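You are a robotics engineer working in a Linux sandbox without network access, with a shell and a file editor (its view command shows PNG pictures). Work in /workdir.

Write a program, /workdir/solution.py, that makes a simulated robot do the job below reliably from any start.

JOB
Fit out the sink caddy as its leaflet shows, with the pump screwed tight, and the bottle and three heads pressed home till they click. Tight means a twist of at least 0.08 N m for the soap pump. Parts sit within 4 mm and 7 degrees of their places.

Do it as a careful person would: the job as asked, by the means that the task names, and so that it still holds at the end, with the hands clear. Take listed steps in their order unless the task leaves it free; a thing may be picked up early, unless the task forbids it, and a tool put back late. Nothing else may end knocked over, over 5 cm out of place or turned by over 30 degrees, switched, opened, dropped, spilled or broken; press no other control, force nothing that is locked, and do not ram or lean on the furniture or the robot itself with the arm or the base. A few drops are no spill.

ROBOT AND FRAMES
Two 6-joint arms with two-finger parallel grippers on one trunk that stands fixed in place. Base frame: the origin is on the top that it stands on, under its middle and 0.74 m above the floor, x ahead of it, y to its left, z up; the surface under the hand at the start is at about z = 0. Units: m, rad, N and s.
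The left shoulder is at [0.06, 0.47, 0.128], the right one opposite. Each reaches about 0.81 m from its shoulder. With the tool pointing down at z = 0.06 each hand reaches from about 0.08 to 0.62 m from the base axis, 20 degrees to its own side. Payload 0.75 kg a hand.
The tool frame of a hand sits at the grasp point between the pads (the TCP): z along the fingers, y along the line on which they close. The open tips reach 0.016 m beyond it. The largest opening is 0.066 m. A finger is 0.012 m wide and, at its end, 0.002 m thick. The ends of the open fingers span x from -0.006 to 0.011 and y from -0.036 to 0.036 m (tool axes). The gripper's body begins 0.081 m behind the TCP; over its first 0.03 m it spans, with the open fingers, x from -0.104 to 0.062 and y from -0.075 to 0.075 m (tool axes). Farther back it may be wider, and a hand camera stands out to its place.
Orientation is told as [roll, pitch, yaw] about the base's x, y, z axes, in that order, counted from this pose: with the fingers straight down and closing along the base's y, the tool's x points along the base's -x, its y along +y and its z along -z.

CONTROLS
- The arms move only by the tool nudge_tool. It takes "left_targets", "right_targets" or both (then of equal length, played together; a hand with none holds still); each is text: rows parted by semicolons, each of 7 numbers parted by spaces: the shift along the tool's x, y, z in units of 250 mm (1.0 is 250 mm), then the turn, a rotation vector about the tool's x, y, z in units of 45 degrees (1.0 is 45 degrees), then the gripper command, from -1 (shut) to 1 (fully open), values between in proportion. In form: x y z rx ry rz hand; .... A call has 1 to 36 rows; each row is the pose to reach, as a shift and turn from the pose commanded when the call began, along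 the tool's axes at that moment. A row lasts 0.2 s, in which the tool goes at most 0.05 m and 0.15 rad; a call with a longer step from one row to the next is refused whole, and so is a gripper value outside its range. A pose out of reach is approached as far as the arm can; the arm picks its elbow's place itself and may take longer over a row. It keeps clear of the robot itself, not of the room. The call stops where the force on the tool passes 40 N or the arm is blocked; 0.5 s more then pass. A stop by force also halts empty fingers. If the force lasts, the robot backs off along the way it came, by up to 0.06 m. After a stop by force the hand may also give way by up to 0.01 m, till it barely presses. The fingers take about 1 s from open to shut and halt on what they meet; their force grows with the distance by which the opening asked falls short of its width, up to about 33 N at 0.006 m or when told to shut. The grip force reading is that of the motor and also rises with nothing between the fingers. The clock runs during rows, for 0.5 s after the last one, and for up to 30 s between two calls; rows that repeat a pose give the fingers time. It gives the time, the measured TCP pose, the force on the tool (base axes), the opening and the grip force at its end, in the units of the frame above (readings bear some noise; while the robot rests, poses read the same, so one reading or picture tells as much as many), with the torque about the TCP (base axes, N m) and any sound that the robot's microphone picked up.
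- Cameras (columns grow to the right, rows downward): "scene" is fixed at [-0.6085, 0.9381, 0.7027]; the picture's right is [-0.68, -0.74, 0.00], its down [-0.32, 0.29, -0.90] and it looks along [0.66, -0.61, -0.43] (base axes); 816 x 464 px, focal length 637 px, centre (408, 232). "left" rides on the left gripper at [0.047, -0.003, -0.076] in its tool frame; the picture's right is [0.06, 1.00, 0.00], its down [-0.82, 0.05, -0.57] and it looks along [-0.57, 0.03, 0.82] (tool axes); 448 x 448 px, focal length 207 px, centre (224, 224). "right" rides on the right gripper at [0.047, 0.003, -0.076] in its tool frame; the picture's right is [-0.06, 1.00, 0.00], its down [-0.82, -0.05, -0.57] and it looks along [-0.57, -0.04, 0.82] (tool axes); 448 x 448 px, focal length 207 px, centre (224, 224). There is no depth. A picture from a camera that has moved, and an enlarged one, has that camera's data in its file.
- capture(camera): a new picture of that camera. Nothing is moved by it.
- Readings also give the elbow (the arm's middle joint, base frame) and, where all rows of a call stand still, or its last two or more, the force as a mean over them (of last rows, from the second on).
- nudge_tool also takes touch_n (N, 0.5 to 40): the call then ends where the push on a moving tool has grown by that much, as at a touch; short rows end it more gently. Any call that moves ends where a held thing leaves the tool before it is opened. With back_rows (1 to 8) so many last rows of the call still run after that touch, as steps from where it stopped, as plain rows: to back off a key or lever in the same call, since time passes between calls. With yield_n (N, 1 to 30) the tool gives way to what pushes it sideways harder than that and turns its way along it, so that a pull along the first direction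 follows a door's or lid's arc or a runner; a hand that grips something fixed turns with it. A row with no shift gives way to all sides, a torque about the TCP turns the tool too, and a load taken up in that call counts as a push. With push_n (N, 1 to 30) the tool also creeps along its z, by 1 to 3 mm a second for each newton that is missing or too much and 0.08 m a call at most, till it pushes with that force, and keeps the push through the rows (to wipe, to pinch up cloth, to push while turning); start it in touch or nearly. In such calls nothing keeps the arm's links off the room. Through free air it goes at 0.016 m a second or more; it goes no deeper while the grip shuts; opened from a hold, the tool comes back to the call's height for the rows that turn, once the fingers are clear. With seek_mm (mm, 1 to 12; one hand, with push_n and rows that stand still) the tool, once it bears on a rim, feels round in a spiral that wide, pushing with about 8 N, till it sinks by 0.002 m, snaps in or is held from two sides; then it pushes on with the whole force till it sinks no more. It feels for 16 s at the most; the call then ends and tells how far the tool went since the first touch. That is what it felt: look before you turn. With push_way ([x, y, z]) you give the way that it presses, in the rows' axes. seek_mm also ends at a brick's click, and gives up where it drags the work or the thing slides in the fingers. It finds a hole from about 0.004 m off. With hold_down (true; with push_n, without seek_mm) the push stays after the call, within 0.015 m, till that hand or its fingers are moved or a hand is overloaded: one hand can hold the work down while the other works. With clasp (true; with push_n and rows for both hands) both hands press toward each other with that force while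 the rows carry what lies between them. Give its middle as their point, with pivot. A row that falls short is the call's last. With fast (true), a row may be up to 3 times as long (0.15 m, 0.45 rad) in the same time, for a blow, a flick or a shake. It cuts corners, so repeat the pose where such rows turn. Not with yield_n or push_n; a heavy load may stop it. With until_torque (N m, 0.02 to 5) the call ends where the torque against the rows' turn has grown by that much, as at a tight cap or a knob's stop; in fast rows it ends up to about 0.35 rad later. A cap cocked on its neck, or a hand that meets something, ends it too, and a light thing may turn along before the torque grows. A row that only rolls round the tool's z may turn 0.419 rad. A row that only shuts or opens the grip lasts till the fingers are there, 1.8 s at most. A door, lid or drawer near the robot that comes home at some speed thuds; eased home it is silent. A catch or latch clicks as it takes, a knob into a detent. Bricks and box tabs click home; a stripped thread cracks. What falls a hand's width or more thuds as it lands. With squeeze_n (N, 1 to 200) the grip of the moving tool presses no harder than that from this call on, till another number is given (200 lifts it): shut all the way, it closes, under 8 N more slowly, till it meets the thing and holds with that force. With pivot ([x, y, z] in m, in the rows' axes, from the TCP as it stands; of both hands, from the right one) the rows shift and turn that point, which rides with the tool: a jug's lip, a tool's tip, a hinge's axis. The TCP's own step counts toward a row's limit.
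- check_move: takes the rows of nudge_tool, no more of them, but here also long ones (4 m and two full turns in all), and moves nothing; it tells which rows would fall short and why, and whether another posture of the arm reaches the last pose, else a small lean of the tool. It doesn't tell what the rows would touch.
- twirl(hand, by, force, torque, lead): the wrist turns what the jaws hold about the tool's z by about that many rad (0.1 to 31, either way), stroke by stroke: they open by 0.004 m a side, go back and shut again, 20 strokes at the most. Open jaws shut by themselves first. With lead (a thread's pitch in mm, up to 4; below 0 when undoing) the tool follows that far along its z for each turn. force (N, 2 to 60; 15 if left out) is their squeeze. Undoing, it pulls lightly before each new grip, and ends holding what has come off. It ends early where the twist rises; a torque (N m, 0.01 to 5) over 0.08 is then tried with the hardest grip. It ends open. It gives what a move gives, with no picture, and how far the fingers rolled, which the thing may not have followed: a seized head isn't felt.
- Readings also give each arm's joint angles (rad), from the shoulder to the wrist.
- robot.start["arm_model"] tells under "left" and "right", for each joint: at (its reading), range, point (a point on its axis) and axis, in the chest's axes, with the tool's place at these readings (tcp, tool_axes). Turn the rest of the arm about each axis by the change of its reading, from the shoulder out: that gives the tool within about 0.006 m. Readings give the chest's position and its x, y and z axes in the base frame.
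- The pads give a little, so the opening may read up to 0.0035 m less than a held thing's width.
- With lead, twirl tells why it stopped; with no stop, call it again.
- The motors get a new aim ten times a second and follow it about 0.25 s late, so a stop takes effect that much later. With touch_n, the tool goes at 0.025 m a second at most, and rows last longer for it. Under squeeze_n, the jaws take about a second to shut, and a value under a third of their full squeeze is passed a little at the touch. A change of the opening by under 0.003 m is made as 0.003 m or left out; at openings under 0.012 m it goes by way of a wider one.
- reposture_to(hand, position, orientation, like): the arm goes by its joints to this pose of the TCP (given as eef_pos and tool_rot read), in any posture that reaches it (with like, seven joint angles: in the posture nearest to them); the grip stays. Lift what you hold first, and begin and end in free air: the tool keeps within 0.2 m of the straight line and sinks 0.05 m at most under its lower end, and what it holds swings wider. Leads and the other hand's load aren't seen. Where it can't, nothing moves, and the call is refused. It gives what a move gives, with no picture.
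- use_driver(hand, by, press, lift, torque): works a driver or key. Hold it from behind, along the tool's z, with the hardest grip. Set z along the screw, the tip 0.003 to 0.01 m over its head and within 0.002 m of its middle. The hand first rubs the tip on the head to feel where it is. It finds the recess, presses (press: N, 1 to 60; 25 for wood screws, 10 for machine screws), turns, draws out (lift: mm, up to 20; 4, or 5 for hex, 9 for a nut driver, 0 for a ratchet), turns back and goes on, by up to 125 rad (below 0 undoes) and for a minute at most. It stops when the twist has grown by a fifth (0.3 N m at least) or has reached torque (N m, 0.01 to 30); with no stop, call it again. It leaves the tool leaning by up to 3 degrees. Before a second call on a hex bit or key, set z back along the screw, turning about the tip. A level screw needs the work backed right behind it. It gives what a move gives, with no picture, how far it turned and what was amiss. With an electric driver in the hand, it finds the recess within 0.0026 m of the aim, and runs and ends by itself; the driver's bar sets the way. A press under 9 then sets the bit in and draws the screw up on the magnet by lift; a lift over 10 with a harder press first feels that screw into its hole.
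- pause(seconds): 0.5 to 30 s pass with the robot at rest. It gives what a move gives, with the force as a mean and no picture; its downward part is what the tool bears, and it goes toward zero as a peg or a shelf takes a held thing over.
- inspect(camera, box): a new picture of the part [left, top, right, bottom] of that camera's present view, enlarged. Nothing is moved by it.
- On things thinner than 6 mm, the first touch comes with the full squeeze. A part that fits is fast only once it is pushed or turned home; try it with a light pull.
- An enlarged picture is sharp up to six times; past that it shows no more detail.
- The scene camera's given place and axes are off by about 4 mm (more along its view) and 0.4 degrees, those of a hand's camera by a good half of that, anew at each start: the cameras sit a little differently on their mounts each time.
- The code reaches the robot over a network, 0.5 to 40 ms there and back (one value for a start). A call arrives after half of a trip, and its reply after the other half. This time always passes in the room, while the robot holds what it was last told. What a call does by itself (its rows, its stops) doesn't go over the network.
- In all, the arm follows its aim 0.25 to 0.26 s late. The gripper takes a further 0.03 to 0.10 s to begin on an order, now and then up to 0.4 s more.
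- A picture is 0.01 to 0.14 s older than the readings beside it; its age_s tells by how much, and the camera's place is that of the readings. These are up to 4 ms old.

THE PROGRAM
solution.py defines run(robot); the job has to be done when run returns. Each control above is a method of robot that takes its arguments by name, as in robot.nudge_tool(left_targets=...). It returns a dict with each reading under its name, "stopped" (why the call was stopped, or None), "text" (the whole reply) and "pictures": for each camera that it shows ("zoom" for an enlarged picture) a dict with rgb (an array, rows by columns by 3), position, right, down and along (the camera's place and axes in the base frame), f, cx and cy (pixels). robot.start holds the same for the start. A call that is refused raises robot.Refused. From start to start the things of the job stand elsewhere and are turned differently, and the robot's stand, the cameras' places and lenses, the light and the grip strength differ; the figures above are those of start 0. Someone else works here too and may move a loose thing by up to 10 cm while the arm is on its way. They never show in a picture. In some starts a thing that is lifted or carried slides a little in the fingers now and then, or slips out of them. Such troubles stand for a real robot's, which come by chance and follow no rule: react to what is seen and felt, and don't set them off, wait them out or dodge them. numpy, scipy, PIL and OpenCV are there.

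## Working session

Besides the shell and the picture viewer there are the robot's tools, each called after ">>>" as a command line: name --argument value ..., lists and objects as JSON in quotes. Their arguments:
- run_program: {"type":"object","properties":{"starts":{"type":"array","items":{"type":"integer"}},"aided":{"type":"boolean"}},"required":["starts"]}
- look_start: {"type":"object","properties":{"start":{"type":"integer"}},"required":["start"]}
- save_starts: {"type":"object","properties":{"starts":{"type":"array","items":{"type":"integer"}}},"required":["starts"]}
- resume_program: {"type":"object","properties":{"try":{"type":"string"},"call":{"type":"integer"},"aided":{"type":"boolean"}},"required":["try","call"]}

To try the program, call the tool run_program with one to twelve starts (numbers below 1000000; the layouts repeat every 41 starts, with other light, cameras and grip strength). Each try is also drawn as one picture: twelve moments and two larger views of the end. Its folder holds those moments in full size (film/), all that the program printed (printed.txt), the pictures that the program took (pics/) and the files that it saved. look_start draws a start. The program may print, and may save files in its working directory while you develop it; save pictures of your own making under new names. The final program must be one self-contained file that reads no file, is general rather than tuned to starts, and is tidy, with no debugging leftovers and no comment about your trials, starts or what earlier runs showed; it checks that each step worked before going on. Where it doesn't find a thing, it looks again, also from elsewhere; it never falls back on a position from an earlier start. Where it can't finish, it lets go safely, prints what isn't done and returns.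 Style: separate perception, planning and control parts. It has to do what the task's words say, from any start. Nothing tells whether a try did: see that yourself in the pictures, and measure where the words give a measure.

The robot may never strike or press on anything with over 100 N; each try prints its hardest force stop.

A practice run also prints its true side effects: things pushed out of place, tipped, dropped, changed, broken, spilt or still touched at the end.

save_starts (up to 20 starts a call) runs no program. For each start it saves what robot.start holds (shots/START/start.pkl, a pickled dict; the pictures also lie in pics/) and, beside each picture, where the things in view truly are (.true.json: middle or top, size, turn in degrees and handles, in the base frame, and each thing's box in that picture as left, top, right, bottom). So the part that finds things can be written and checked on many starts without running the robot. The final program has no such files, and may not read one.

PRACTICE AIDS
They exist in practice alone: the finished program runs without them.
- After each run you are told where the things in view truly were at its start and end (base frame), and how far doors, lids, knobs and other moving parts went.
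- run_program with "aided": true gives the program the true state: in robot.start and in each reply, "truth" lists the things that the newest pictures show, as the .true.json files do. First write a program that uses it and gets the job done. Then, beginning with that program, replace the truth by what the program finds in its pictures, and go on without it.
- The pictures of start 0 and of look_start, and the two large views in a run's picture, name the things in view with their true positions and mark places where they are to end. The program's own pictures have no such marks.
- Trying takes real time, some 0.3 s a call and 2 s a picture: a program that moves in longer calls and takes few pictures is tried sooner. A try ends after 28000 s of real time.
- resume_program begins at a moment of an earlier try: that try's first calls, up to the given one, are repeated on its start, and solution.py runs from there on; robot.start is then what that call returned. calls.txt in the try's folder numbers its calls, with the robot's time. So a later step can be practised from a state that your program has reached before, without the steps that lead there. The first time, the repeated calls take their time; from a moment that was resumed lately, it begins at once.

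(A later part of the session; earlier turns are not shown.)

```bash
cd /workdir; cat dev/x7.py; cat dev/devtools.py; cat dev/src/50_space.py
```

```text
# ---- dev: drop each part once while it is carried ----
class Dropper(Job):
    def __init__(s, robot):
        super().__init__(robot); s.dropped = set(); s.rng = np.random.default_rng(int(os.getcwd().split('start')[-1]) + int(os.getcwd().split('/')[-1][:3])); s.armed = False
        send = s.rig.send

        def sending(hand, aims, **options):
            if s.armed and hand.load and len(aims) > 8:
                s.armed = False; send(hand, aims[:s.rng.integers(5, min(len(aims), 14))]); LOG('DROP', hand.load.part.name, hand.tool[:3, 3] * 1e3)
                s.rig.grip(hand, min(hand.gap + 8 * MM, OPEN)); s.rig.grip(hand, 0)
                raise Trouble('dropped on purpose')
            return send(hand, aims, **options)
        s.rig.send = sending

    def pick(s, part, stance):
        super().pick(part, stance)
        if part not in s.dropped:
            s.dropped.add(part); s.armed = s.rng.random() < (1 if 'head' in part.name or 'first' in part.name else 0.45)

    def finish(s, part):
        try:
            if part.parent.fitted or part.parent is s.world.caddy: super().finish(part)
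        except Trouble as t:
            print('FAILED', t); LOG('FAILED', t); s.rig.robot.capture(camera='scene'); pickle.dump(s.rig.robot.truths, open('truths.pkl', 'wb')); s.retreat(); s.empty_hands()
            s.world.parts.remove(part)
            for q in [q for q in s.world.parts if q.parent is part or q.parent.parent is part]: s.world.parts.remove(q)


Job = Dropper


# ---- dev only ----
import pickle, time, os, sys, glob, json
np.set_printoptions(suppress=True, precision=2, linewidth=200)


class Log:
    def __init__(s, robot):
        s.robot = robot; s.start = robot.start; s.Refused = robot.Refused; s.n = 0; s.log = []; s.keep('start', {}, robot.start, 0)

    def keep(s, name, kw, r, dt):
        r = dict(r); r['pictures'] = {c: {k: v for k, v in p.items() if k != 'rgb'} for c, p in r.get('pictures', {}).items()}
        s.log.append((s.n, name, kw, r, dt))

    def __getattr__(s, name):
        def f(**kw):
            t = time.time(); r = getattr(s.robot, name)(**kw); s.n += 1; s.keep(name, kw, r, time.time() - t); return r
        return f

    def save(s):
        pickle.dump(s.log, open('log.pkl', 'wb'))


def overlay(view, items, scale=2, blockers=(), robot=False, crop=None):
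    im = cv2.resize(view.rgb[..., ::-1], None, fx=scale, fy=scale, interpolation=cv2.INTER_CUBIC)
    for k, (shape, T) in enumerate(items):
        pts = apply(T, shape.outline(T, view.eye, max(1 * MM, 5 / scale * view.pixel_size(T[:3, 3])))[0])
        if not len(pts): continue
        seen = view.shows(pts, blockers) if not robot else np.ones(len(pts), bool)
        for u, s in zip(view.project(pts)[0], seen):
            if view.holds(u, 0): cv2.circle(im, tuple(((u + .5) * scale * 16 - 8).astype(int)), 14, (0, 0, 255) if s else (255, 128, 0), -1, cv2.LINE_AA, 4)
    return im


REC = []; KEPT = []


def dump(rig, groups, name='st.pkl', **extra):
    st = [(v[0].station.camera, v[0].station.joints, v[0].station.gaps, [(w.rgb, w.focal, w.centre) for w in v]) for v in groups]
    pickle.dump((st, REC, rig.robot.start, dict(errors={s: h.arm.errors for s, h in rig.hands.items()}, **extra)), open(name, 'wb'))


def true_poses(TT, colours=None):
    """poses of the kit from a truth list (dev only)"""
    P = {}; pads = 0; divs = 0
    for t in TT:
        n = t['name']; c = np.array(t['centre']); Y = spin(2, t['yaw'] * DEG)
        name = {'sink caddy': 'caddy', 'packing block': 'block', 'caddy leaflet': 'leaflet', 'dish soap bottle': 'bottle', 'soap pump': 'pump', 'pump head': 'pump head', 'dish brush handle': 'dish handle', 'cup brush handle': 'cup handle', 'dish brush head': 'dish head', 'cup brush head': 'cup head'}.get(n)
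        if n == 'washing-up pad': name = ('blue', 'yellow', 'red')[pads] + ' pad'; pads += 1
        if n == 'caddy divider': name = ('first', 'second')[divs] + ' divider'; divs += 1
        K = KINDS[name.split()[-1] if name.endswith(('pad', 'divider')) else name]
        R = Y @ (spin(2, TRUE_TURN.get(name.split()[-1] if 'pad' in name else name, 0) * DEG) @ (lying(0) if t['tilt'] > 45 else np.eye(4)))
        R[:3, 3] = c - apply(R, K.shape.centre); P[name] = R
    return P


TRUE_TURN = {'pump': 180, 'bottle': 0, 'cup head': 180}


SHOTS = [0]


def LOG(*a):
    with open('log.txt', 'a') as f: print(*a, file=f)


def SHOW(name, guess, views, ex):
    SHOTS[0] += 1; d = twist_between(guess.first, guess.frame)
    LOG('  [%d] %s sup %.2f seen %.0f moved %s mm %s deg' % (SHOTS[0], name, guess.support, guess.seen * 1e3, (d[:3] * 1e3).round(1), (d[3:] / DEG).round(1)))
    os.makedirs('see', exist_ok=True); W = ex.world; flat = lambda S: (S.planes.astype('f4'), S.sizes, S.centres, S.radii)
    thing = next(t for t in W.things.values() if name.startswith(t.name) and not name.startswith(t.name + " head"))
    pickle.dump(dict(name=thing.name, scale=np.ptp(guess.shape.points, axis=0) / np.ptp(thing.shape.points, axis=0), first=guess.first @ shift(*-guess.pivot), pose=guess.pose, prior=guess.prior, pivot=guess.pivot,
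                     views=[(cv2.imencode('.jpg', v.rgb, [1, 97])[1], v.focal, v.centre, v.station.pose, flat(v.station.robot)) for v in views],
                     others={t.name: t.pose for t in W.present(thing)}, tools=[h.tool for h in ex.hands]), open('see/%03d.pkl' % SHOTS[0], 'wb'))


def SNAP(ex, hand, tag):
    SHOTS[0] += 1; os.makedirs('see', exist_ok=True); LOG('  [%d] snap %s' % (SHOTS[0], tag))
    p = apply(hand.tool, 0.03 * UP) + 0.07 * np.vstack([np.eye(3), -np.eye(3)])
    cv2.imwrite('see/%03d.jpg' % SHOTS[0], np.vstack([cv2.resize(ex.rig.close_up(ex.rig.station('scene'), p).rgb[..., ::-1], (788, 448)), np.pad(ex.rig.picture(ex.rig.station(hand.side)).rgb[..., ::-1], ((0, 0), (0, 340), (0, 0)))]))


class Counted:
    def __init__(s, robot, n=0, start=None):
        s.robot = robot; s.start = start or robot.start; s.Refused = robot.Refused; s.n = n; s.sounds = []; s.truths = []; s.last = robot.start; s.keys = set(s.start) | {'text', 'stopped', 'left_mean force', 'right_mean force'}

    def __getattr__(s, name):
        def f(**kw):
            s.n += 1; r = getattr(s.robot, name)(**kw)
            if 'left_eef_pos' in r: s.last = r
            new = {k: v for k, v in r.items() if k not in s.keys and not any(w in k for w in ('truth', 'times;', 'allow a turn', 'taken', 'so far'))}
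            if 'heard' in r: s.sounds.append(r['heard'])
            if r.get('truth'): s.truth = r['truth']; s.truths.append((s.n, r['truth']))
            if r['stopped'] or new: LOG('   call', s.n, name, r['stopped'], new)
            return r
        return f


def checkpoint(ex, tag):
    R = ex.rig.robot; W = ex.world
    S = dict(n=R.n, clicks=(ex.rig.clicks, ex.rig.pops, ex.unheard), start=R.start, edges=tuple(W.edges), surveys=ex.surveys, things={n: (t.pose, t.rider_of and t.rider_of.name, t.packed, t.fitted, t.fast) for n, t in W.things.items()},
             hands={h.side: (h.arm.errors, h.q, h.gap, h.aim, h.opening, h.adrift, h.load and (h.load.part.name, (h.load.hold.tool, h.load.hold.width), h.load.pose, h.load.gap)) for h in ex.hands})
    pickle.dump(S, open('cp_%d.pkl' % R.n, 'wb')); LOG('CHECKPOINT', tag, R.n, 't', R.last['t'], 'cpu %.0f' % time.process_time())


def restore(robot, cls):
    """dev/resume.txt holds the checkpoint file to go on from"""
    if robot.start['t'] < 1: return cls(Counted(robot)), False
    S = pickle.load(open('/workdir/' + open('/workdir/dev/resume.txt').read().strip(), 'rb')); ex = cls(Counted(robot, S['n'], S['start'])); load_state(ex, S); return ex, True


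def load_state(ex, S):
    W = ex.world; W.edges = Edges(*S['edges']) if len(S['edges']) == 4 else Edges(-0.07, 0.68, *S['edges']); ex.surveys = S.get('surveys', 1)
    for n, (T, r, *more) in S['things'].items():
        t = W.things[n]; t.sought = True; t.pose = T; t.rider_of = r and W.things[r]
        if more: t.packed, t.fitted, t.fast = (more + [False])[:3]
        else: t.fitted = bool(t.parent) and t.rider_of is t.parent
    for h in ex.hands:
        e, h.q, h.gap, h.aim, h.opening, h.adrift, l = S['hands'][h.side]; h.arm.set_errors(e)
        h.load = l and Load(W.things[l[0]], next((k for k in W.things[l[0]].kind.holds if np.allclose(k.tool, l[1][0])), Hold(*l[1])), l[2], l[3])
    ex.rig.clicks, ex.rig.pops, ex.unheard = S.get("clicks", (S.get("latches", 0), 0, 0)); ex.remap()


def MOVE(hand, reply):
    with open('moves.pkl', 'ab') as f: pickle.dump((hand.side, hand.aim, hand.q, hand.arm.droop(hand.q), hand.arm.jacobian(hand.q).T @ np.r_[hand.force, reply[hand.side + '_wrist_torque']], hand.force, bool(hand.load)), f)


def run(robot):
    cv2.setNumThreads(1); job, resumed = restore(robot, Job)
    if resumed: job.prepare = lambda: None
    job.work()
    print(*job.rig.robot.sounds)
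    checkpoint(job, 'end')
    job.rig.robot.capture(camera='scene'); pickle.dump(job.rig.robot.truths, open('truths.pkl', 'wb'))
    LOG('END', job.rig.robot.n, job.rig.robot.last['t'], 'cpu %.0f' % time.process_time())


# ======================================================================================
# Planning: free space, paths and viewpoints
# ======================================================================================

PARKED = np.array([0.0, -0.35, 1.6, 0.0, 1.85, 0.0])
JOINT_COST = np.array([1.2, 1.2, 1.0, 0.6, 0.6, 0.5])
HAND_BALLS = np.array([[0, 0, -5, 42], [0, 0, -45, 62], [0, 50, -82, 38], [0, -50, -82, 38],
                       [40, 0, -83, 30], [-60, 0, -118, 42], [-98, 0, -118, 40], [-8, 0, -120, 45],
                       [-8, 0, -165, 45], [0, 0, -200, 45]]) * MM


@lru_cache(None)
def skin_of(shape, spacing):
    return shape.skin(spacing)[0]


@lru_cache(None)
def hand_points(gap, spacing):
    finger = skin_of(FINGER, spacing)
    return np.vstack([apply(T, finger) for T in finger_poses(np.eye(4), gap)])


def arm_balls(arm, q):
    """Centres and radii of balls around the upper arm (4), the forearm (4) and the hand."""
    upper, fore, _, tool = arm.links(q)
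    along = np.outer([0.0, 0.09, 0.18, 0.27], UP)
    centres = np.concatenate([apply(upper, along), apply(fore, along), apply(tool, HAND_BALLS[:, :3])], -2)
    return centres, np.r_[[0.07] * 4, [0.055] * 4, HAND_BALLS[:, 3]]


def ball_gaps(first, second):
    (a, a_radii), (b, b_radii) = first, second
    return length(a[..., :, None, :] - b[..., None, :, :]) - a_radii[:, None] - b_radii


class Terrain:
    """A height map of the table with everything on it. Without edges the table is unexplored."""
    CELL, CORNER, SIZE = 2 * MM, np.array([-0.4, -0.9]), np.array([650, 900])

    def __init__(self, placed, edges):
        _, far, right, left = edges or SMALLEST_TABLE
        x, y = np.meshgrid(*(self.CORNER[i] + self.CELL * np.arange(self.SIZE[i]) for i in (0, 1)),
                           indexing="ij", sparse=True)
        self.heights = np.where((x > far) | (y < right - 0.025), 0.9, 0.22 * (y > left + 0.02)).astype(np.float32)
        if edges is None:
            self.heights = np.maximum(self.heights, np.clip(2 * (x - 0.33), 0.14, 0.28)).astype(np.float32)
        for shape, T in placed:
            for cloud, planes in zip(shape.clouds, shape.solids.placed(T, MM).pieces()):
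                self.draw(apply(T, cloud), planes)
        self.grown = {}

    def cells(self, points):
        return np.clip(((points[..., :2] - self.CORNER) / self.CELL + 0.5).astype(int), 0, self.SIZE - 1)

    def draw(self, cloud, planes):
        low, high = self.cells(cloud.min(0) - 2 * MM), self.cells(cloud.max(0) + 2 * MM) + 1
        x, y = (self.CORNER[i] + self.CELL * np.arange(low[i], high[i]) for i in (0, 1))
        top = np.full((len(x), len(y)), np.inf)
        bottom = -top
        for a, b, c, d in planes:
            level = -(a * x[:, None] + b * y + d) / (c if abs(c) > 1e-6 else 1e-6)
            if c > -1e-6:
                top = np.minimum(top, level)
            else:
                bottom = np.maximum(bottom, level)
        patch = self.heights[low[0]:high[0], low[1]:high[1]]
        patch[...] = np.maximum(patch, np.where(top > bottom, top - MM, 0))

    def height(self, points, margin):
        """The greatest height within margin of each point."""
        size = 2 * int(margin / self.CELL + 0.25) + 1
        if size not in self.grown:
            self.grown[size] = cv2.dilate(self.heights, cv2.getStructuringElement(cv2.MORPH_ELLIPSE, (size, size)))
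        cells = self.cells(points)
        return self.grown[size][cells[..., 0], cells[..., 1]]

    def clears(self, poses, points, margin):
        """For each of the poses, whether the points that it carries keep the margin."""
        free = np.ones(len(poses), bool)
        for some in np.array_split(np.arange(len(poses)), len(poses) * len(points) // 100000 + 1):
            placed = apply(poses[some], points)
            free[some] = np.all(placed[..., 2] > self.height(placed, margin) + margin, axis=-1)
        return free


class Space:
    """The room in which one arm may move, with its fingers this far apart and perhaps a load
    (its shape and its pose in the tool frame). other holds the balls around the other arm."""

    def __init__(self, arm, terrain, other=None, gap=OPEN, load=None):
        self.arm, self.terrain, self.other, self.gap, self.load = arm, terrain, other, round(gap, 3), load

    def with_gap(self, gap):
        return Space(self.arm, self.terrain, self.other, gap, self.load)

    def spares_robot(self, q, margin):
        centres, radii = arm_balls(self.arm, q)
        free = ball_gaps((centres[:, :4], radii[:4]), (centres[:, 8:], radii[8:])).min((1, 2)) > 0.01
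        from_foot = np.min(length(centres[:, 8:] - apply(self.arm.base, -0.12 * UP)) - radii[8:], 1)
        free &= from_foot > min(16 * margin, 0.14)
        if self.other is not None:
            free &= ball_gaps((centres, radii), self.other).min((1, 2)) > 0.02
        return free

    def fits_arm(self, q, margin):
        upper, fore = self.arm.links(q)[:2]
        return self.terrain.clears(fore, skin_of(FOREARM, 30 * MM), max(margin, 14 * MM)) \
            & self.terrain.clears(upper, UPPER_ARM.points[4:], 6 * MM)

    def fits_hand(self, q, margin):
        spacing, tool = 6 * MM if margin < 6 * MM else 14 * MM, self.arm.tool(q)
        free = self.terrain.clears(tool, hand_points(self.gap, spacing), margin)
        free[free] = self.terrain.clears(tool[free], skin_of(PALM, 14 * MM), max(margin, 6 * MM))
        if self.load:
            free[free] = self.terrain.clears(tool[free], apply(self.load[1], skin_of(self.load[0], spacing)), margin)
        return free

    def allows(self, q, margin):
        free = self.spares_robot(q, margin)
        for check in (self.fits_hand, self.fits_arm):
            free[free] = check(q[free], margin)
        return free

    def escape(self, start):
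        """A short way from a cramped posture to a free one, on which nothing gets worse."""
        for shoulder, elbow in ((-1, 0), (-0.5, -0.5), (0, -1), (0.4, -1), (1, -1.6)):
            way = start + 0.02 * np.arange(20)[:, None] * [0, shoulder, elbow, 0, 0, 0]
            free = np.array([check(way, 4 * MM) for check in (self.spares_robot, self.fits_hand, self.fits_arm)])
            end = np.argmax(free.all(0))
            if free[:, end].all() and free[free[:, 0], :end].all() and (free[2, 0] or shoulder >= 0):
                return way[:end + 1]
        raise Trouble("the arm is hemmed in")

    def passable(self, waypoints, margin):
        """Whether the way is free; the margin may be narrower close to its two ends."""
        q = densely(waypoints, 0.025)
        tips = self.arm.tool(q)[:, :3, 3]
        near = np.minimum(*(np.maximum(length(tips - tips[i]), 0.3 * length(q - q[i])) for i in (0, -1))) < 0.04
        return all(self.allows(some, keep).all() for some, keep in (
            (q[~near][::5], margin), (q[~near], margin), (q[near], min(margin, 4 * MM))))

    def exits(self, q):
        """Postures to go by on leaving or reaching q: lifted by the shoulder, or straight up."""
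        tools = np.array([raised(self.arm.tool(q), height) for height in (0.04, 0.09)])
        above, room = self.arm.solve(self.arm.within_reach(tools, tools[:, :3, 3], 0.3))
        above = above[(room > 0) & (travel(above - q) < 1)]
        return [*(lifted(q, by) for by in (0.0, 0.08, 0.18, 0.32, 0.5)), *above]

    def path(self, start, goal):
        """Waypoints from start to goal: straight if possible, else lifted, else by a detour."""
        *escape, start = self.escape(start)
        firsts, lasts = self.exits(start), self.exits(goal)
        ways = [[start, first, last, goal] for first in firsts for last in lasts]
        chance = np.random.default_rng(0)
        for _ in range(150):
            middle = start + (goal - start) * chance.uniform(0, 1, 6)
            middle[1:3] += (PARKED[1:3] - middle[1:3]) * chance.uniform(0.2, 1.1)
            ways.append([start, chance.choice(firsts[1:]), middle, chance.choice(lasts[1:]), goal])
        ways.sort(key=lambda way: travel(np.diff(way, axis=0)).sum())
        for margin, way in itertools.product((16 * MM, 9 * MM, 5 * MM), ways):
            if self.passable(way, margin):
                return densely([*escape, *way], 0.02)
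        raise Trouble("there is no free way for the arm")


def lifted(q, by):
    return q - by * np.array([0, 1, 0, 0, 0, 0])


def travel(change):
    return length(change * JOINT_COST)


def densely(waypoints, step):
    waypoints = np.array(waypoints)
    along = np.r_[0, np.cumsum(travel(np.diff(waypoints, axis=0)) + 1e-9)]
    at = np.union1d(np.linspace(0, along[-1], int(along[-1] / step) + 2), along)
    return np.stack([np.interp(at, along, column) for column in waypoints.T], -1)


def viewpoints(space, point, distances, tilts, margin=20 * MM):
    """Postures that show the point in the part of the hand camera's picture that the fingers
    leave free, with their camera poses. tilts are angles of sight from the vertical."""
    quarter = np.arange(12) * 30 * DEG
    heading, tilt, roll, distance = np.array([
        (h, t, r, d) for t in tilts for h in (quarter if t else [0.0]) for r in quarter for d in distances]).T
    sight = spin(2, heading) @ spin(1, tilt) @ spin(2, roll) @ DOWNWARD
    tools = sight @ spin(1, 8 * DEG)
    tools[:, :3, 3] = point - sight[:, :3, 2] * distance[:, None] - tools[:, :3, :3] @ space.arm.mount[:3, 3]
    q, room = space.arm.solve(tools)
    q, tools = q[room > 0.1], tools[room > 0.1]
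    free = space.allows(q, margin)
    return q[free], tools[free] @ space.arm.mount


def best_view(space, q_now, points, blockers, beside=None, face=np.zeros(3)):
    """A posture that shows the points from the side, past the blockers. beside is the place of
    another camera whose line of sight should be crossed, face the normal of a plate that should
    not be seen edge-on."""
    centre = points.mean(0)
    q, cameras = viewpoints(space, centre, (0.2, 0.27, 0.35, 0.45, 0.56), np.array([25, 45, 60, 72]) * DEG)
    if not len(q):
        raise Trouble("there is no place to look from")
    eyes, which = np.unique(cameras[:, :3, 3].round(4), axis=0, return_inverse=True)
    sight = unit(eyes - centre)
    merit = 3 * np.array([1 - blockers.hide(points, eye).mean() for eye in eyes]) \
        - 1.5 * length(eyes - centre) - np.abs(sight[:, 2] - 0.55) + 5 * np.minimum(np.abs(sight @ face), 0.6)
    if beside is not None:
        merit += length(np.cross(sight, unit(beside - centre)))
    return q[np.argmax(merit[which] - 0.12 * travel(q - q_now))]
```

```bash
cat /tmp/a.txt /tmp/b.txt
```

```text
0 31s l0>l0 | l0>l0 | l35'>l54 | l48>l41 Tl0 | l0>l0 | r14>r14 | r0>r0 | r14>r14 | r36>r53 | l36>l53_l0>l0 | l20>l70_l7>l7 | l36>l53_l7>l7
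1 49s l29>l29 | l42>l42!(0.41) | l48'>l41 | l20>l70! Tl0 | r0>r0(0.50) | r0>r0 | r0>r0 | r0>r0 | r20>r70 | l36>l53_l14>l14 | r0>r0_r48>r41_r0>r0 | r36>r53_r7>r7
2 36s l0>l0 | l0>l0 | r48>r41 | l14!>l0_l48>l41 Tr0 | r0>r0(0.61) | r30>r30 | r41>r41 | r30>r30 | r20>r70! | l36>l53_l7>l7 | l36>l53_l0>l0 | l36>l53_l7>l7
3 33s l0>l0 | l0>l0 | l47>l42 | l0>l0_l48>l41 Tl0 | l30>l30 | r14>r14 | r0>r0 | r14>r14 | l20>l70! | l20>l70_l0>l0 | l36>l53_l0>l0 | l20>l70_l7>l7
4 39s l0>l0 | l0>l0 | l0>l0_l48>l41 | l20>l70! Tr0 | r0>r0 | r30>r30 | r0>r0_l0>l0 | ? | r0>r0_l48>l41 | l36>l53_l0>l0 | l20>l70_l7>l7 | l36>l53_l7>l7
5 30s l14>l14(0.60) | l30>l30 | l0>l0_l47>l42 | l0>l0_l48>l41 Tl0 | r29>r29(0.58) | r0>r0 | r0>r0 | r0>r0 | r48>r41 | l36>l53_r7>r7 | l36>l53_r0>r0 | l36>l53_r7>r7
6 26s l0>l0 | l0>l0 | l0>l0_l47>l42 | l20>l70! Tl0 | l0>l0 | r14>r14 | r0>r0 | r14>r14 | r36>r53 | l36>l53_l0>l0 | l36>l53_l7>l7 | l36>l53_l7>l7
7 36s l29>l29 | l42>l42!(0.39) | r36>r53 | r0>r0_r48>r41 Tl0 | l0>l0(0.56) | r0>r0 | r0>r0 | r0>r0 | r48>r41 | l36>l53_l14>l14 | r0>r0_r48>r41_r7>r7 | l35>l54_r7>r7
8 29s l30>l30 | l14>l14 | l47>l42 | l48>l41 Tr0 | r14>r14(0.55) | r30>r30 | r0>r0_l0>l0 | l14>l14 | r36>r53 | l20>l70_r7>r7 | r36>r53_r14>r14 | l36>l53_r14>r14(0.59)
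9 42s l0>l0 | l0>l0 | l36>l53 | l20>l70! Tl0 | r30>r30(0.61) | r0>r0 | r0>r0 | r0>r0 | r20>r70 | l35>l54_l0>l0 | l36>l53_l7>l7 | r0>r0_r48>r41_l7>l7
10 37s l29>l29 | l14>l14 | l48>l41 | r48>r41 Tr0 | r0>r0 | r14>r14 | r30>r30 | r14>r14(0.60) | r0>r0_r48>r41 | l36>l53_r0>r0 | l36>l53_r7>r7 | l36>l53_r7>r7
11 44s l14>l14 | l29>l29(0.57) | r48>r41 | l20>l70! Tl0 | r41>r41 | r0>r0 | r0>r0 | r0>r0 | r20>r70 | l36>l53_l7>l7 | l0>l0_l48>l41_l14>l14 | r36>r53_r7>r7
12 34s l42>l42(0.62) | l29>l29 | r47>r42 | r20>r70! Tr0 | r0>r0 | r30>r30 | r14>r14_l0>l0 | r30>r30 | r36>r53 | l48>l41_r7>r7 | l36>l53_r14>r14 | r36>r53_r14>r14(0.55)
13 34s l14>l14 | l14>l14(0.61) | l35>l54 | l20>l70! Tl0 | r30>r30 | r0>r0 | r0>r0 | r14>r14 | r20>r70 | l36>l53_l7>l7 | l36>l53_l14>l14 | l36>l53_r7>r7
14 38s l0>l0 | l0>l0 | l20>l70! | l0>l0_l48>l41 Tl0 | r42>r42!(0.35) | r14>r14 | r14>r14 | r14>r14 | r48>r41 | l36>l53_l0>l0 | l36>l53_l7>l7 | l36>l53_l7>l7
15 36s l0>l0 | l0>l0 | l36>l53 | l20>l70! Tl0 | r14>r14 | r0>r0 | r0>r0 | r0>r0 | r0>r0_r48>r41 | l36>l53_l0>l0 | l20>l70_l7>l7 | l36>l53_l7>l7
16 37s l29>l29(0.45) | l14>l14 | l0>l0_l47>l42 | r20>r70! Tr0 | r0>r0 | r0>r0 | r14>r14 | r0>r0 | l20>l70! | l36>l53_r7>r7 | l35>l54_r7>r7 | l36>l53_r7>r7
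17 29s l0>l0 | l0>l0 | r48>r41 | l24>l70! Tr0 | r0>r0 | r30>r30 | r42>r42(0.55) | r30>r30 | r36>r53 | l20>l70_l0>l0 | l20>l70_l7>l7 | l20>l70_l7>l7
18 31s l14>l14 | l29>l29(0.51) | l20>l70! | l48>l41 Tl0 | l0>l0 | r0>r0 | r0>r0 | r0>r0 | r48>r41 | l35>l54_l14>l14 | l36>l53_r7>r7 | l35>l54_r7>r7
19 33s l14>l14 | l29>l29(0.62) | l36>l53 | l20>l70! Tl0 | r30>r30 | r0>r0 | r0>r0 | r0>r0 | r0>r0_r48>r41 | l36>l53_l7>l7 | l36>l53_l14>l14 | l36>l53_r0>r0
20 34s l29>l29(0.61) | l29>l29 | l20>l70! | l20>l70! Tr0 | r0>r0 | r0>r0 | r0>r0 | r0>r0 | r20'>r70 | l36>l53_r0>r0 | r20>r70_r7>r7 | l36>l53_r7>r7
21 49s l0>l0 | l0>l0 | l48>l41 | l0>l0_l48>l41 Tl0 | l14>l14 | r0>r0 | r0>r0 | l0>l0 | r48'>r41 | l0>l0_l36>l53_l0>l0 | l20>l70_l7>l7 | l20>l20_l48>l41_l7>l7
22 ASIDE red pad for red pad r20 r70
22 32s l29>l29 | l41>l41(0.47) | r35>r54 | l20>l70! Tl0 | l0>l0(0.62) | r0>r0 | r0>r0 | ? | r48>r41 | l36>l53_l14>l14 | l36>l53_r7>r7 | r7>r7
23 40s l54>l54!(0.40) | l41>l41 | l47>l42_r0>r0 | l36>l53! Tr0 | r0>r0 | r14>r14(0.60) | r29>r29(0.60) | r30>r30 | r20'>r70! | l48>l41_r0>r0 | r36>r53_r7>r7 | r36>r53_r14>r14
24 35s l41>l41=r42>r42 | l41>l41=r42>r42 | r47>r42 | l20>l70!(0.48) Tr0 | r0>r0 | r14>r14 | r14>r14(0.61) | r14>r14 | r48>r41 | r20>r70_r0>r0 | l36>l53_r7>r7 | l35>l54_r7>r7
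25 29s l14>l14 | l14>l14 | l0>l0_l47>l42 | r48>r41 Tr0 | r0>r0 | r30>r30 | r42>r42 | l0>l0 | r36>r53 | l36>l53_r0>r0 | l20>l70_r7>r7 | l36>l53_l0>l0
26 37s l14>l14 | l0>l0 | l60>l29 | l35>l54! Tl0 | r0>r0_l14>l14 | r53>r53(0.61) | r0>r0_l0>l0 | l0>l0 | r20'>r70!(0.58) | l36'>l53_l14>l14 | l36>l53_l0>l0 | ?
27 33s l29>l29=r54>r54 | l42>l42 | r0>r0_r47>r42 | r20>r70! Tr0 | r0>r0 | r0>r0 | r0>r0 | r0>r0 | r48>r41 | l36>l53_r0>r0 | l35>l54_r7>r7 | l36>l53_r7>r7
28 23s l14>l14 | l29>l29 | r48>r41 | l20>l70! Tl0 | r29>r29 | r0>r0 | r0>r0 | r0>r0 | r36>r53 | l35>l54_r14>r14 | l36>l53_r0>r0 | l36>l53_r7>r7
29 28s l14>l14 | l14>l14(0.61) | r20>r70'! | l0>l0_l48>l41 Tl0 | l14>l14 | r0>r0 | r0>r0 | r0>r0 | r36>r53 | l20>l70_l7>l7 | l36>l53_l14>l14 | l48>l41_r7>r7
30 24s l14>l14 | l29>l29(0.59) | l48>l41 | l20>l70! Tl0 | r14>r14 | r0>r0 | r0>r0 | r0>r0 | r48>r41 | FAIL | l36>l53_l14>l14 | r20>r70_r7>r7
31 30s l29>l29 | l41>l41(0.58) | l48>l41 | l20>l70! Tl0 | r0>r0(0.46) | r0>r0 | r0>r0 | r0>r0 | r48>r41 | r20>r70_r0>r0 | l36>l53_r7>r7 | l36>l53_r7>r7
32 28s l14>l14 | l29>l29 | l0>l0_l47>l42 | l0>l0_l48>l41 Tl0 | r0>r0(0.58) | r0>r0 | r0>r0 | r0>r0 | r48>r41 | l36>l53_l7>l7 | l14>l14 | ?
33 24s l14>l14 | l29>l29 | r48>r41 | l48>l41 Tl0 | r14>r14 | r0>r0 | r0>r0 | r0>r0 | r48>r41 | l36>l53_l14>l14 | l36>l53_r0>r0 | r36>r53_r7>r7
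34 31s l0>l0 | l14>l14 | l47>l42 | l20>l70! Tl0 | l14>l14 | r0>r0 | r0>r0 | r0>r0 | r48'>r41 | l35>l54_l7>l7 | l20>l70_l7>l7 | l36>l53_r7>r7
35 34s l29>l29=r54>r54 | l54>l54!(0.32) | r47>r42 | l0>l0_r48>r41 Tr0 | r0>r0 | r0>r0 | r14>r14 | r0>r0 | r35>r54 | l36>l53_r0>r0 | r36>r53_r7>r7 | l20>l70_r7>r7
36 30s l41>l41=r42>r42 | r54!>r54 | r36>r53 | ? | r0>r0 | r0>r0 | r0>r0 | r0>r0 | r48>r41 | l35>l54_r0>r0 | r20>r70_r7>r7 | l36>l53_r7>r7
37 29s l0>l0 | l0>l0 | l20>l70! | r48>r41 Tl0 | l0>l0 | r0>r0 | r0>r0 | ? | r48>r41 | l36>l53_l0>l0 | l20>l70_l7>l7 | l36>l53_l7>l7
38 33s l0>l0 | l0>l0 | l20>l70! | l20>l70! Tl0 | l30>l30 | r0>r0 | r0>r0 | r14>r14 | r48>r41 | l36>l53_l0>l0 | l36>l53_l7>l7 | l36>l53_l7>l7
39 41s l0>l0 | l0>l0 | l20>l70_l14>l14 | l0>l0_l48>l41 Tr0 | l0>l0 | r30>r30 | r42>r42(0.49) | r30>r30(0.60) | r0>r0_l48>l41 | l36>l53_l0>l0 | l36>l53_l7>l7 | l35>l54_l7>l7
40 32s l41>l41(0.50) | l29>l29 | r20>r70! | l20>l70! Tr0 | r0>r0 | r0>r0 | r14>r14 | r14>r14 | r36>r53 | l36>l53_r14>r14 | l36>l53_r14>r14 | l20>l70_r7>r7
```

```bash
cd /workdir; sed -n 60,162p dev/src/20_kinematics.py; grep -n "class Trouble" -A22 dev/src/00_head.py; cat dev/src/42_hunt.py
```

```text
        ways, origins = self.axes(q)
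        point = self.tool(q)[:3, 3] if point is None else point
        return np.vstack([np.cross(ways, point - origins).T, ways.T])

    def droop(self, q):
        """How far each joint sags off its command, and how far friction lets it lag either way."""
        upper, fore, _, tool = self.links(q)
        ways, origins = self.axes(q)
        masses = ((0.8, apply(upper, 0.2 * UP), 2), (0.75, apply(fore, 0.17 * UP), 3),
                  (0.9, apply(tool, [-0.012, 0, -0.12]), 6))
        torque = sum(np.sum(ways * np.cross(point[..., None, :] - origins, -9.81 * mass * UP), -1)
                     * (np.arange(6) < borne) for mass, point, borne in masses)
        return (torque * [0, 2.5, 2.2, 13, 5, 0] * 1e-3,
                (np.abs(torque) * [0, 1.3, 1.8, 0, 0, 0] + [2.2, 3.0, 0.6, 3.5, 3.5, 3.0]) * 1e-3)

    def solve(self, T):
        """Joint readings that truly bring the tool to T (a pose or a stack), and how much room
        (rad) is left to the nearest limit or singular posture; negative if out of reach."""
        T = inverse(self.base) @ T
        wrist = T[..., :3, 3] - self.hand * T[..., :3, 2]
        heading = np.arctan2(wrist[..., 1], wrist[..., 0])
        cosine = (length(wrist) ** 2 - self.upper ** 2 - self.fore ** 2) / (2 * self.upper * self.fore)
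        bend = np.arccos(np.clip(cosine, -1, 1))
        out = length(wrist[..., :2])
        lean = np.arctan2(out, wrist[..., 2]) \
            - np.arctan2(self.fore * np.sin(bend), self.upper + self.fore * np.cos(bend))
        M = spin(1, -lean - bend) @ spin(2, -heading) @ T
        s = self.sign
        q = np.stack([s * heading, lean - self.crook, bend + self.crook,
                      s * np.arctan2(M[..., 1, 2], M[..., 0, 2]), np.arccos(np.clip(M[..., 2, 2], -1, 1)),
                      s * np.arctan2(M[..., 2, 1], -M[..., 2, 0])], -1) - self.offsets
        room = np.minimum(q - self.limits[0], self.limits[1] - q).min(-1)
        awkward = np.minimum.reduce([bend - 0.2, q[..., 4] - 0.25, 2.3 - np.abs(q[..., 3]),
                                     2.0 - np.abs(heading), 5 * (out - 0.12), lean + 0.45])
        return q, np.minimum(room, awkward)

    def within_reach(self, tool, pivot, most):
        """The tool (a pose or a stack), leaned about the pivot by up to most (rad) where the arm
        would otherwise be stretched."""
        wrist = tool[..., :3, 3] - self.hand * tool[..., :3, 2]
        out = wrist - self.base[:3, 3]
        axis = np.cross(unit(out), wrist - pivot)
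        lean = np.clip((length(out) - 0.988 * (self.upper + self.fore)) / (length(axis) + 1e-6), 0, most)
        leaned = tool.copy()
        if np.any(lean):
            leaned[..., :3, 3] -= pivot
            leaned[..., :3, :] = Rotation.from_rotvec(unit(axis) * lean[..., None]).as_matrix() @ leaned[..., :3, :]
            leaned[..., :3, 3] += pivot
        return leaned

    def backed(self, tool, distance, upward):
        """The tool drawn back along its own z (upward = 0), straight up (1) or in between."""
        moved = tool.copy()
        moved[..., :3, 3] += distance * unit(upward * UP - (1 - upward) * tool[..., :3, 2])
        return self.within_reach(moved, moved[..., :3, 3], 0.3 * distance / HOVER)

    def reach(self, poses, near=None, step=0.6):
        """Joint readings for a stack of poses that are to be passed in turn, starting from near."""
        q, room = self.solve(poses)
        if room.min() < -0.03 or np.abs(np.diff(q, axis=0, prepend=q[:1] if near is None else near[None])).max() > step:
            raise Trouble("a pose is out of the arm's reach")
        return q

    def joints(self, reading, side):
        """The joint readings, refined with the finer reading of the tool's pose."""
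        q = np.delete(reading[side + "_joint angles"], 2)
        miss = twist_between(self.told_tool(q), read_pose(reading, side))
        weights = np.array([1e4, 1e4, 1e4, 2e3, 2e3, 2e3])
        J = self.jacobian(q) * weights[:, None]
        return q + np.linalg.solve(J.T @ J + np.eye(6) * 3e5, J.T @ (miss * weights))


def read_pose(reading, side):
    roll, pitch, yaw = reading[side + "_tool_rot"]
    return shift(*reading[side + "_eef_pos"]) @ spin(2, yaw) @ spin(1, pitch) @ spin(0, roll) @ DOWNWARD


def camera_pose(picture):
    u, _, v = np.linalg.svd(np.c_[picture["right"], picture["down"], picture["along"]])
    return pose(u @ v, picture["position"])


def finger_poses(tool, gap):
    """Frames of both fingers; the second is the mirror image of the first."""
    return tool @ shift(y=gap / 2), tool @ np.diag([1.0, -1, 1, 1]) @ shift(y=gap / 2)


UPPER_ARM = Shape([corners(*[(x, y, z) for x, z in ((-30, 0), (30, 0), (-85, 320), (25, 335)) for y in (-35, 35)])])
FOREARM = Shape([box((-28, 28), (-35, 35), (-30, 325))])
FOOT = Shape([loft((-128, 110), (-118, 110)), loft((-118, 72), (-70, 72)), loft((-70, 55), (30, 55)),
              box((-200, -40), (-120, 120), (-128, -50))])
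FOOT_GUARD = Shape([*FOOT.pieces, loft((-128, 103), (-41, 103))])
POLE = Shape([loft((0, 56), (30, 56), (95, 45)),
              corners(*[(x + dx, y, z) for x, z in ((0, 90), (-190, 650)) for dx in (-25, 25) for y in (-25, 25)])])


def arm_solids(kinematics, q, gap):
    """What one arm hides from the cameras."""
    upper, fore, _, tool = kinematics.links(q)
    groups = [FINGER.solids.placed(T, 0.7 * MM) for T in finger_poses(tool, gap)]
    groups += [shape.solids.placed(T, 2 * MM) for shape, T in
               ((PALM, tool), (UPPER_ARM, upper), (FOREARM, fore), (FOOT, kinematics.base))]
    return Solids.joined(groups)
25:class Trouble(Exception):
26-    """A step did not work as planned; the caller looks again and decides what to do."""
27-
28-
29-class Stuck(Trouble):
30-    """A step did not work, although everything is where it was thought to be."""
31-
32-
33-class OutOfReach(Stuck):
34-    """The robot will not go to a pose."""
35-
36-
37-# A computation that runs into a dead end (nothing to choose from, a singular fit) counts as trouble, too.
38-SETBACKS = (Trouble, ArithmeticError, LookupError, ValueError, TypeError, cv2.error)
39-
40-
41-# ======================================================================================
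42-# Geometry
43-# ======================================================================================
44-
45-def pose(rotation=None, position=(0, 0, 0)):
46-    T = np.eye(4)
47-    if rotation is not None:


# ======================================================================================
# Perception: finding a fallen thing in any pose
# ======================================================================================

class Hunt:
    """The edges around a point that none of the known things accounts for. Each pixel holds its
    edge's strength and twice its direction as a complex number, so that clutter cancels out."""

    def __init__(self, scan, point, known, blockers):
        self.point, self.blockers, self.random = point, blockers, np.random.default_rng(0)
        self.grid = point * [1, 1, 0] + np.mgrid[-100:101:8, -100:101:8, 8:165:8].reshape(3, -1).T * MM
        self.views = sorted(scan.facing(point, 0), key=lambda view: -np.mean(view.shows(self.grid[::50])))[:10]
        self.scan = Scan(self.views)
        self.fields = [self.strange_edges(view, known) for view in self.views]

    def strange_edges(self, view, known):
        image = view.contrast(0.9)
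        field = np.sum((cv2.Sobel(image, -1, 1, 0) + 1j * cv2.Sobel(image, -1, 0, 1)) ** 2, -1) / 64
        field /= np.abs(field) + 9
        strange = np.ones(field.shape, np.uint8)
        for shape, T in known:
            points = apply(T, shape.outline(T, view.eye, 1.5 * MM)[0])
            pixels = view.project(points[view.shows(points, self.blockers)])[0].round().astype(int)
            strange[pixels[:, 1], pixels[:, 0]] = 0
        field *= cv2.erode(strange, np.ones((5, 5)))
        return np.float32(np.dstack([field.real, field.imag]))

    def blurred(self, fields, width):
        return [cv2.GaussianBlur(field, (0, 0), width / view.pixel_size(self.point))
                for view, field in zip(self.views, fields)]

    def likely_places(self, thing):
        """Where the thing's middle may be: outside the known things, where the views show its paints."""
        merits = painted_skin(thing.shape, thing.paints)[2].max(0).astype(np.float32)
        images = [cv2.dilate(merits[paint_map(view)], np.ones((3, 3))).repeat(2, 0).repeat(2, 1) for view in self.views]
        votes = sum(lookup(image, view.project(self.grid)[0])
                    for view, image in zip(self.views, self.blurred(images, 3 * MM)))
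        votes /= 1 + sum(view.holds(view.project(self.grid)[0]) for view in self.views)
        votes[self.blockers[0].distance(self.grid).min(1) < -4 * MM] = -1
        return self.grid[np.argsort(-votes)[:min(2500, np.sum(votes > 0.5 * votes.max()))]]

    def best_place(self, shape, R, places, fields, spacing):
        """The shape, turned by R, at that of the places where the edges agree best: the score and the pose."""
        middle, total = places.mean(0), np.zeros(len(places))
        T = pose(R, middle) @ shift(*-shape.centre)
        for view, field in zip(self.views, fields):
            points, ways = shape.outline(T, view.eye, spacing)
            along = view.project(apply(T, points + 1e-4 * ways))[0] - view.project(apply(T, points))[0]
            doubled = -np.square(unit(along) @ [1, 1j])
            values = lookup(field, view.project(places[:, None] - middle + apply(T, points))[0])
            total += values[..., 0] @ doubled.real + values[..., 1] @ doubled.imag
        return total.max(), shift(*places[np.argmax(total)] - middle) @ T

    def improve(self, shape, T, width, fields):
        """The best of some random poses near T, with its score."""
        places = apply(T, shape.centre) + self.random.normal(0, 1.3 * width, (60, 3))
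        turns = self.random.normal(0, 1.5 * width / shape.radius, (14, 3))
        return max((self.best_place(shape, rotation_of(turn) @ T[:3, :3], places, fields, shape.radius / 10)
                    for turn in turns), key=lambda entry: entry[0])

    def candidates(self, shape, places):
        """A few poses that agree well with the strange edges, found from coarse to fine."""
        fields = self.blurred(self.fields, min(4 * MM, shape.radius / 9))
        found = [self.best_place(shape, R, places, fields, shape.radius / 5)
                 for R in Rotation.random(500, self.random).as_matrix()]
        for keep, width in ((50, 3 * MM), (20, 2 * MM), (10, 1.2 * MM)):
            fields = self.blurred(self.fields, width)
            found.sort(key=lambda entry: -entry[0])
            found = [self.improve(shape, T, width, fields) for _, T in found[:keep]]
        return [T for _, T in found]

    def find(self, thing):
        """The thing's pose, or None."""
        shape, places = thing.shape, self.likely_places(thing)
        guesses = [fit_freely(shape, T, self.views, self.blockers, 4 * MM)
                   for T in (self.candidates(shape, places) if len(places) else ())]
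        for guess in sorted(guesses, key=lambda guess: -guess.support * guess.seen):
            whole = sum(np.sum(view.shows(apply(guess.pose, shape.outline(guess.pose, view.eye, 3 * MM)[0])))
                        for view in self.views) * 3 * MM
            LOG("      hunt", thing.name, apply(guess.pose, shape.centre) * 1e3, np.array([guess.support, guess.seen, guess.seen / (whole + 1e-9), self.scan.likeness(thing, guess.pose)])) if guess.support > 0.6 else 0  #DEV
            if guess.support > 0.7 and guess.seen > max(0.5 * whole, 0.3) \
                    and self.scan.likeness(thing, guess.pose) > 0.4:
                return guess.pose
        return None


def fit_freely(shape, T, views, blockers, reach):
    guess = Guess(shape, T, certainty(reach, reach / shape.radius))
    fit([guess], views, narrowing(reach), blockers)
    return guess
```

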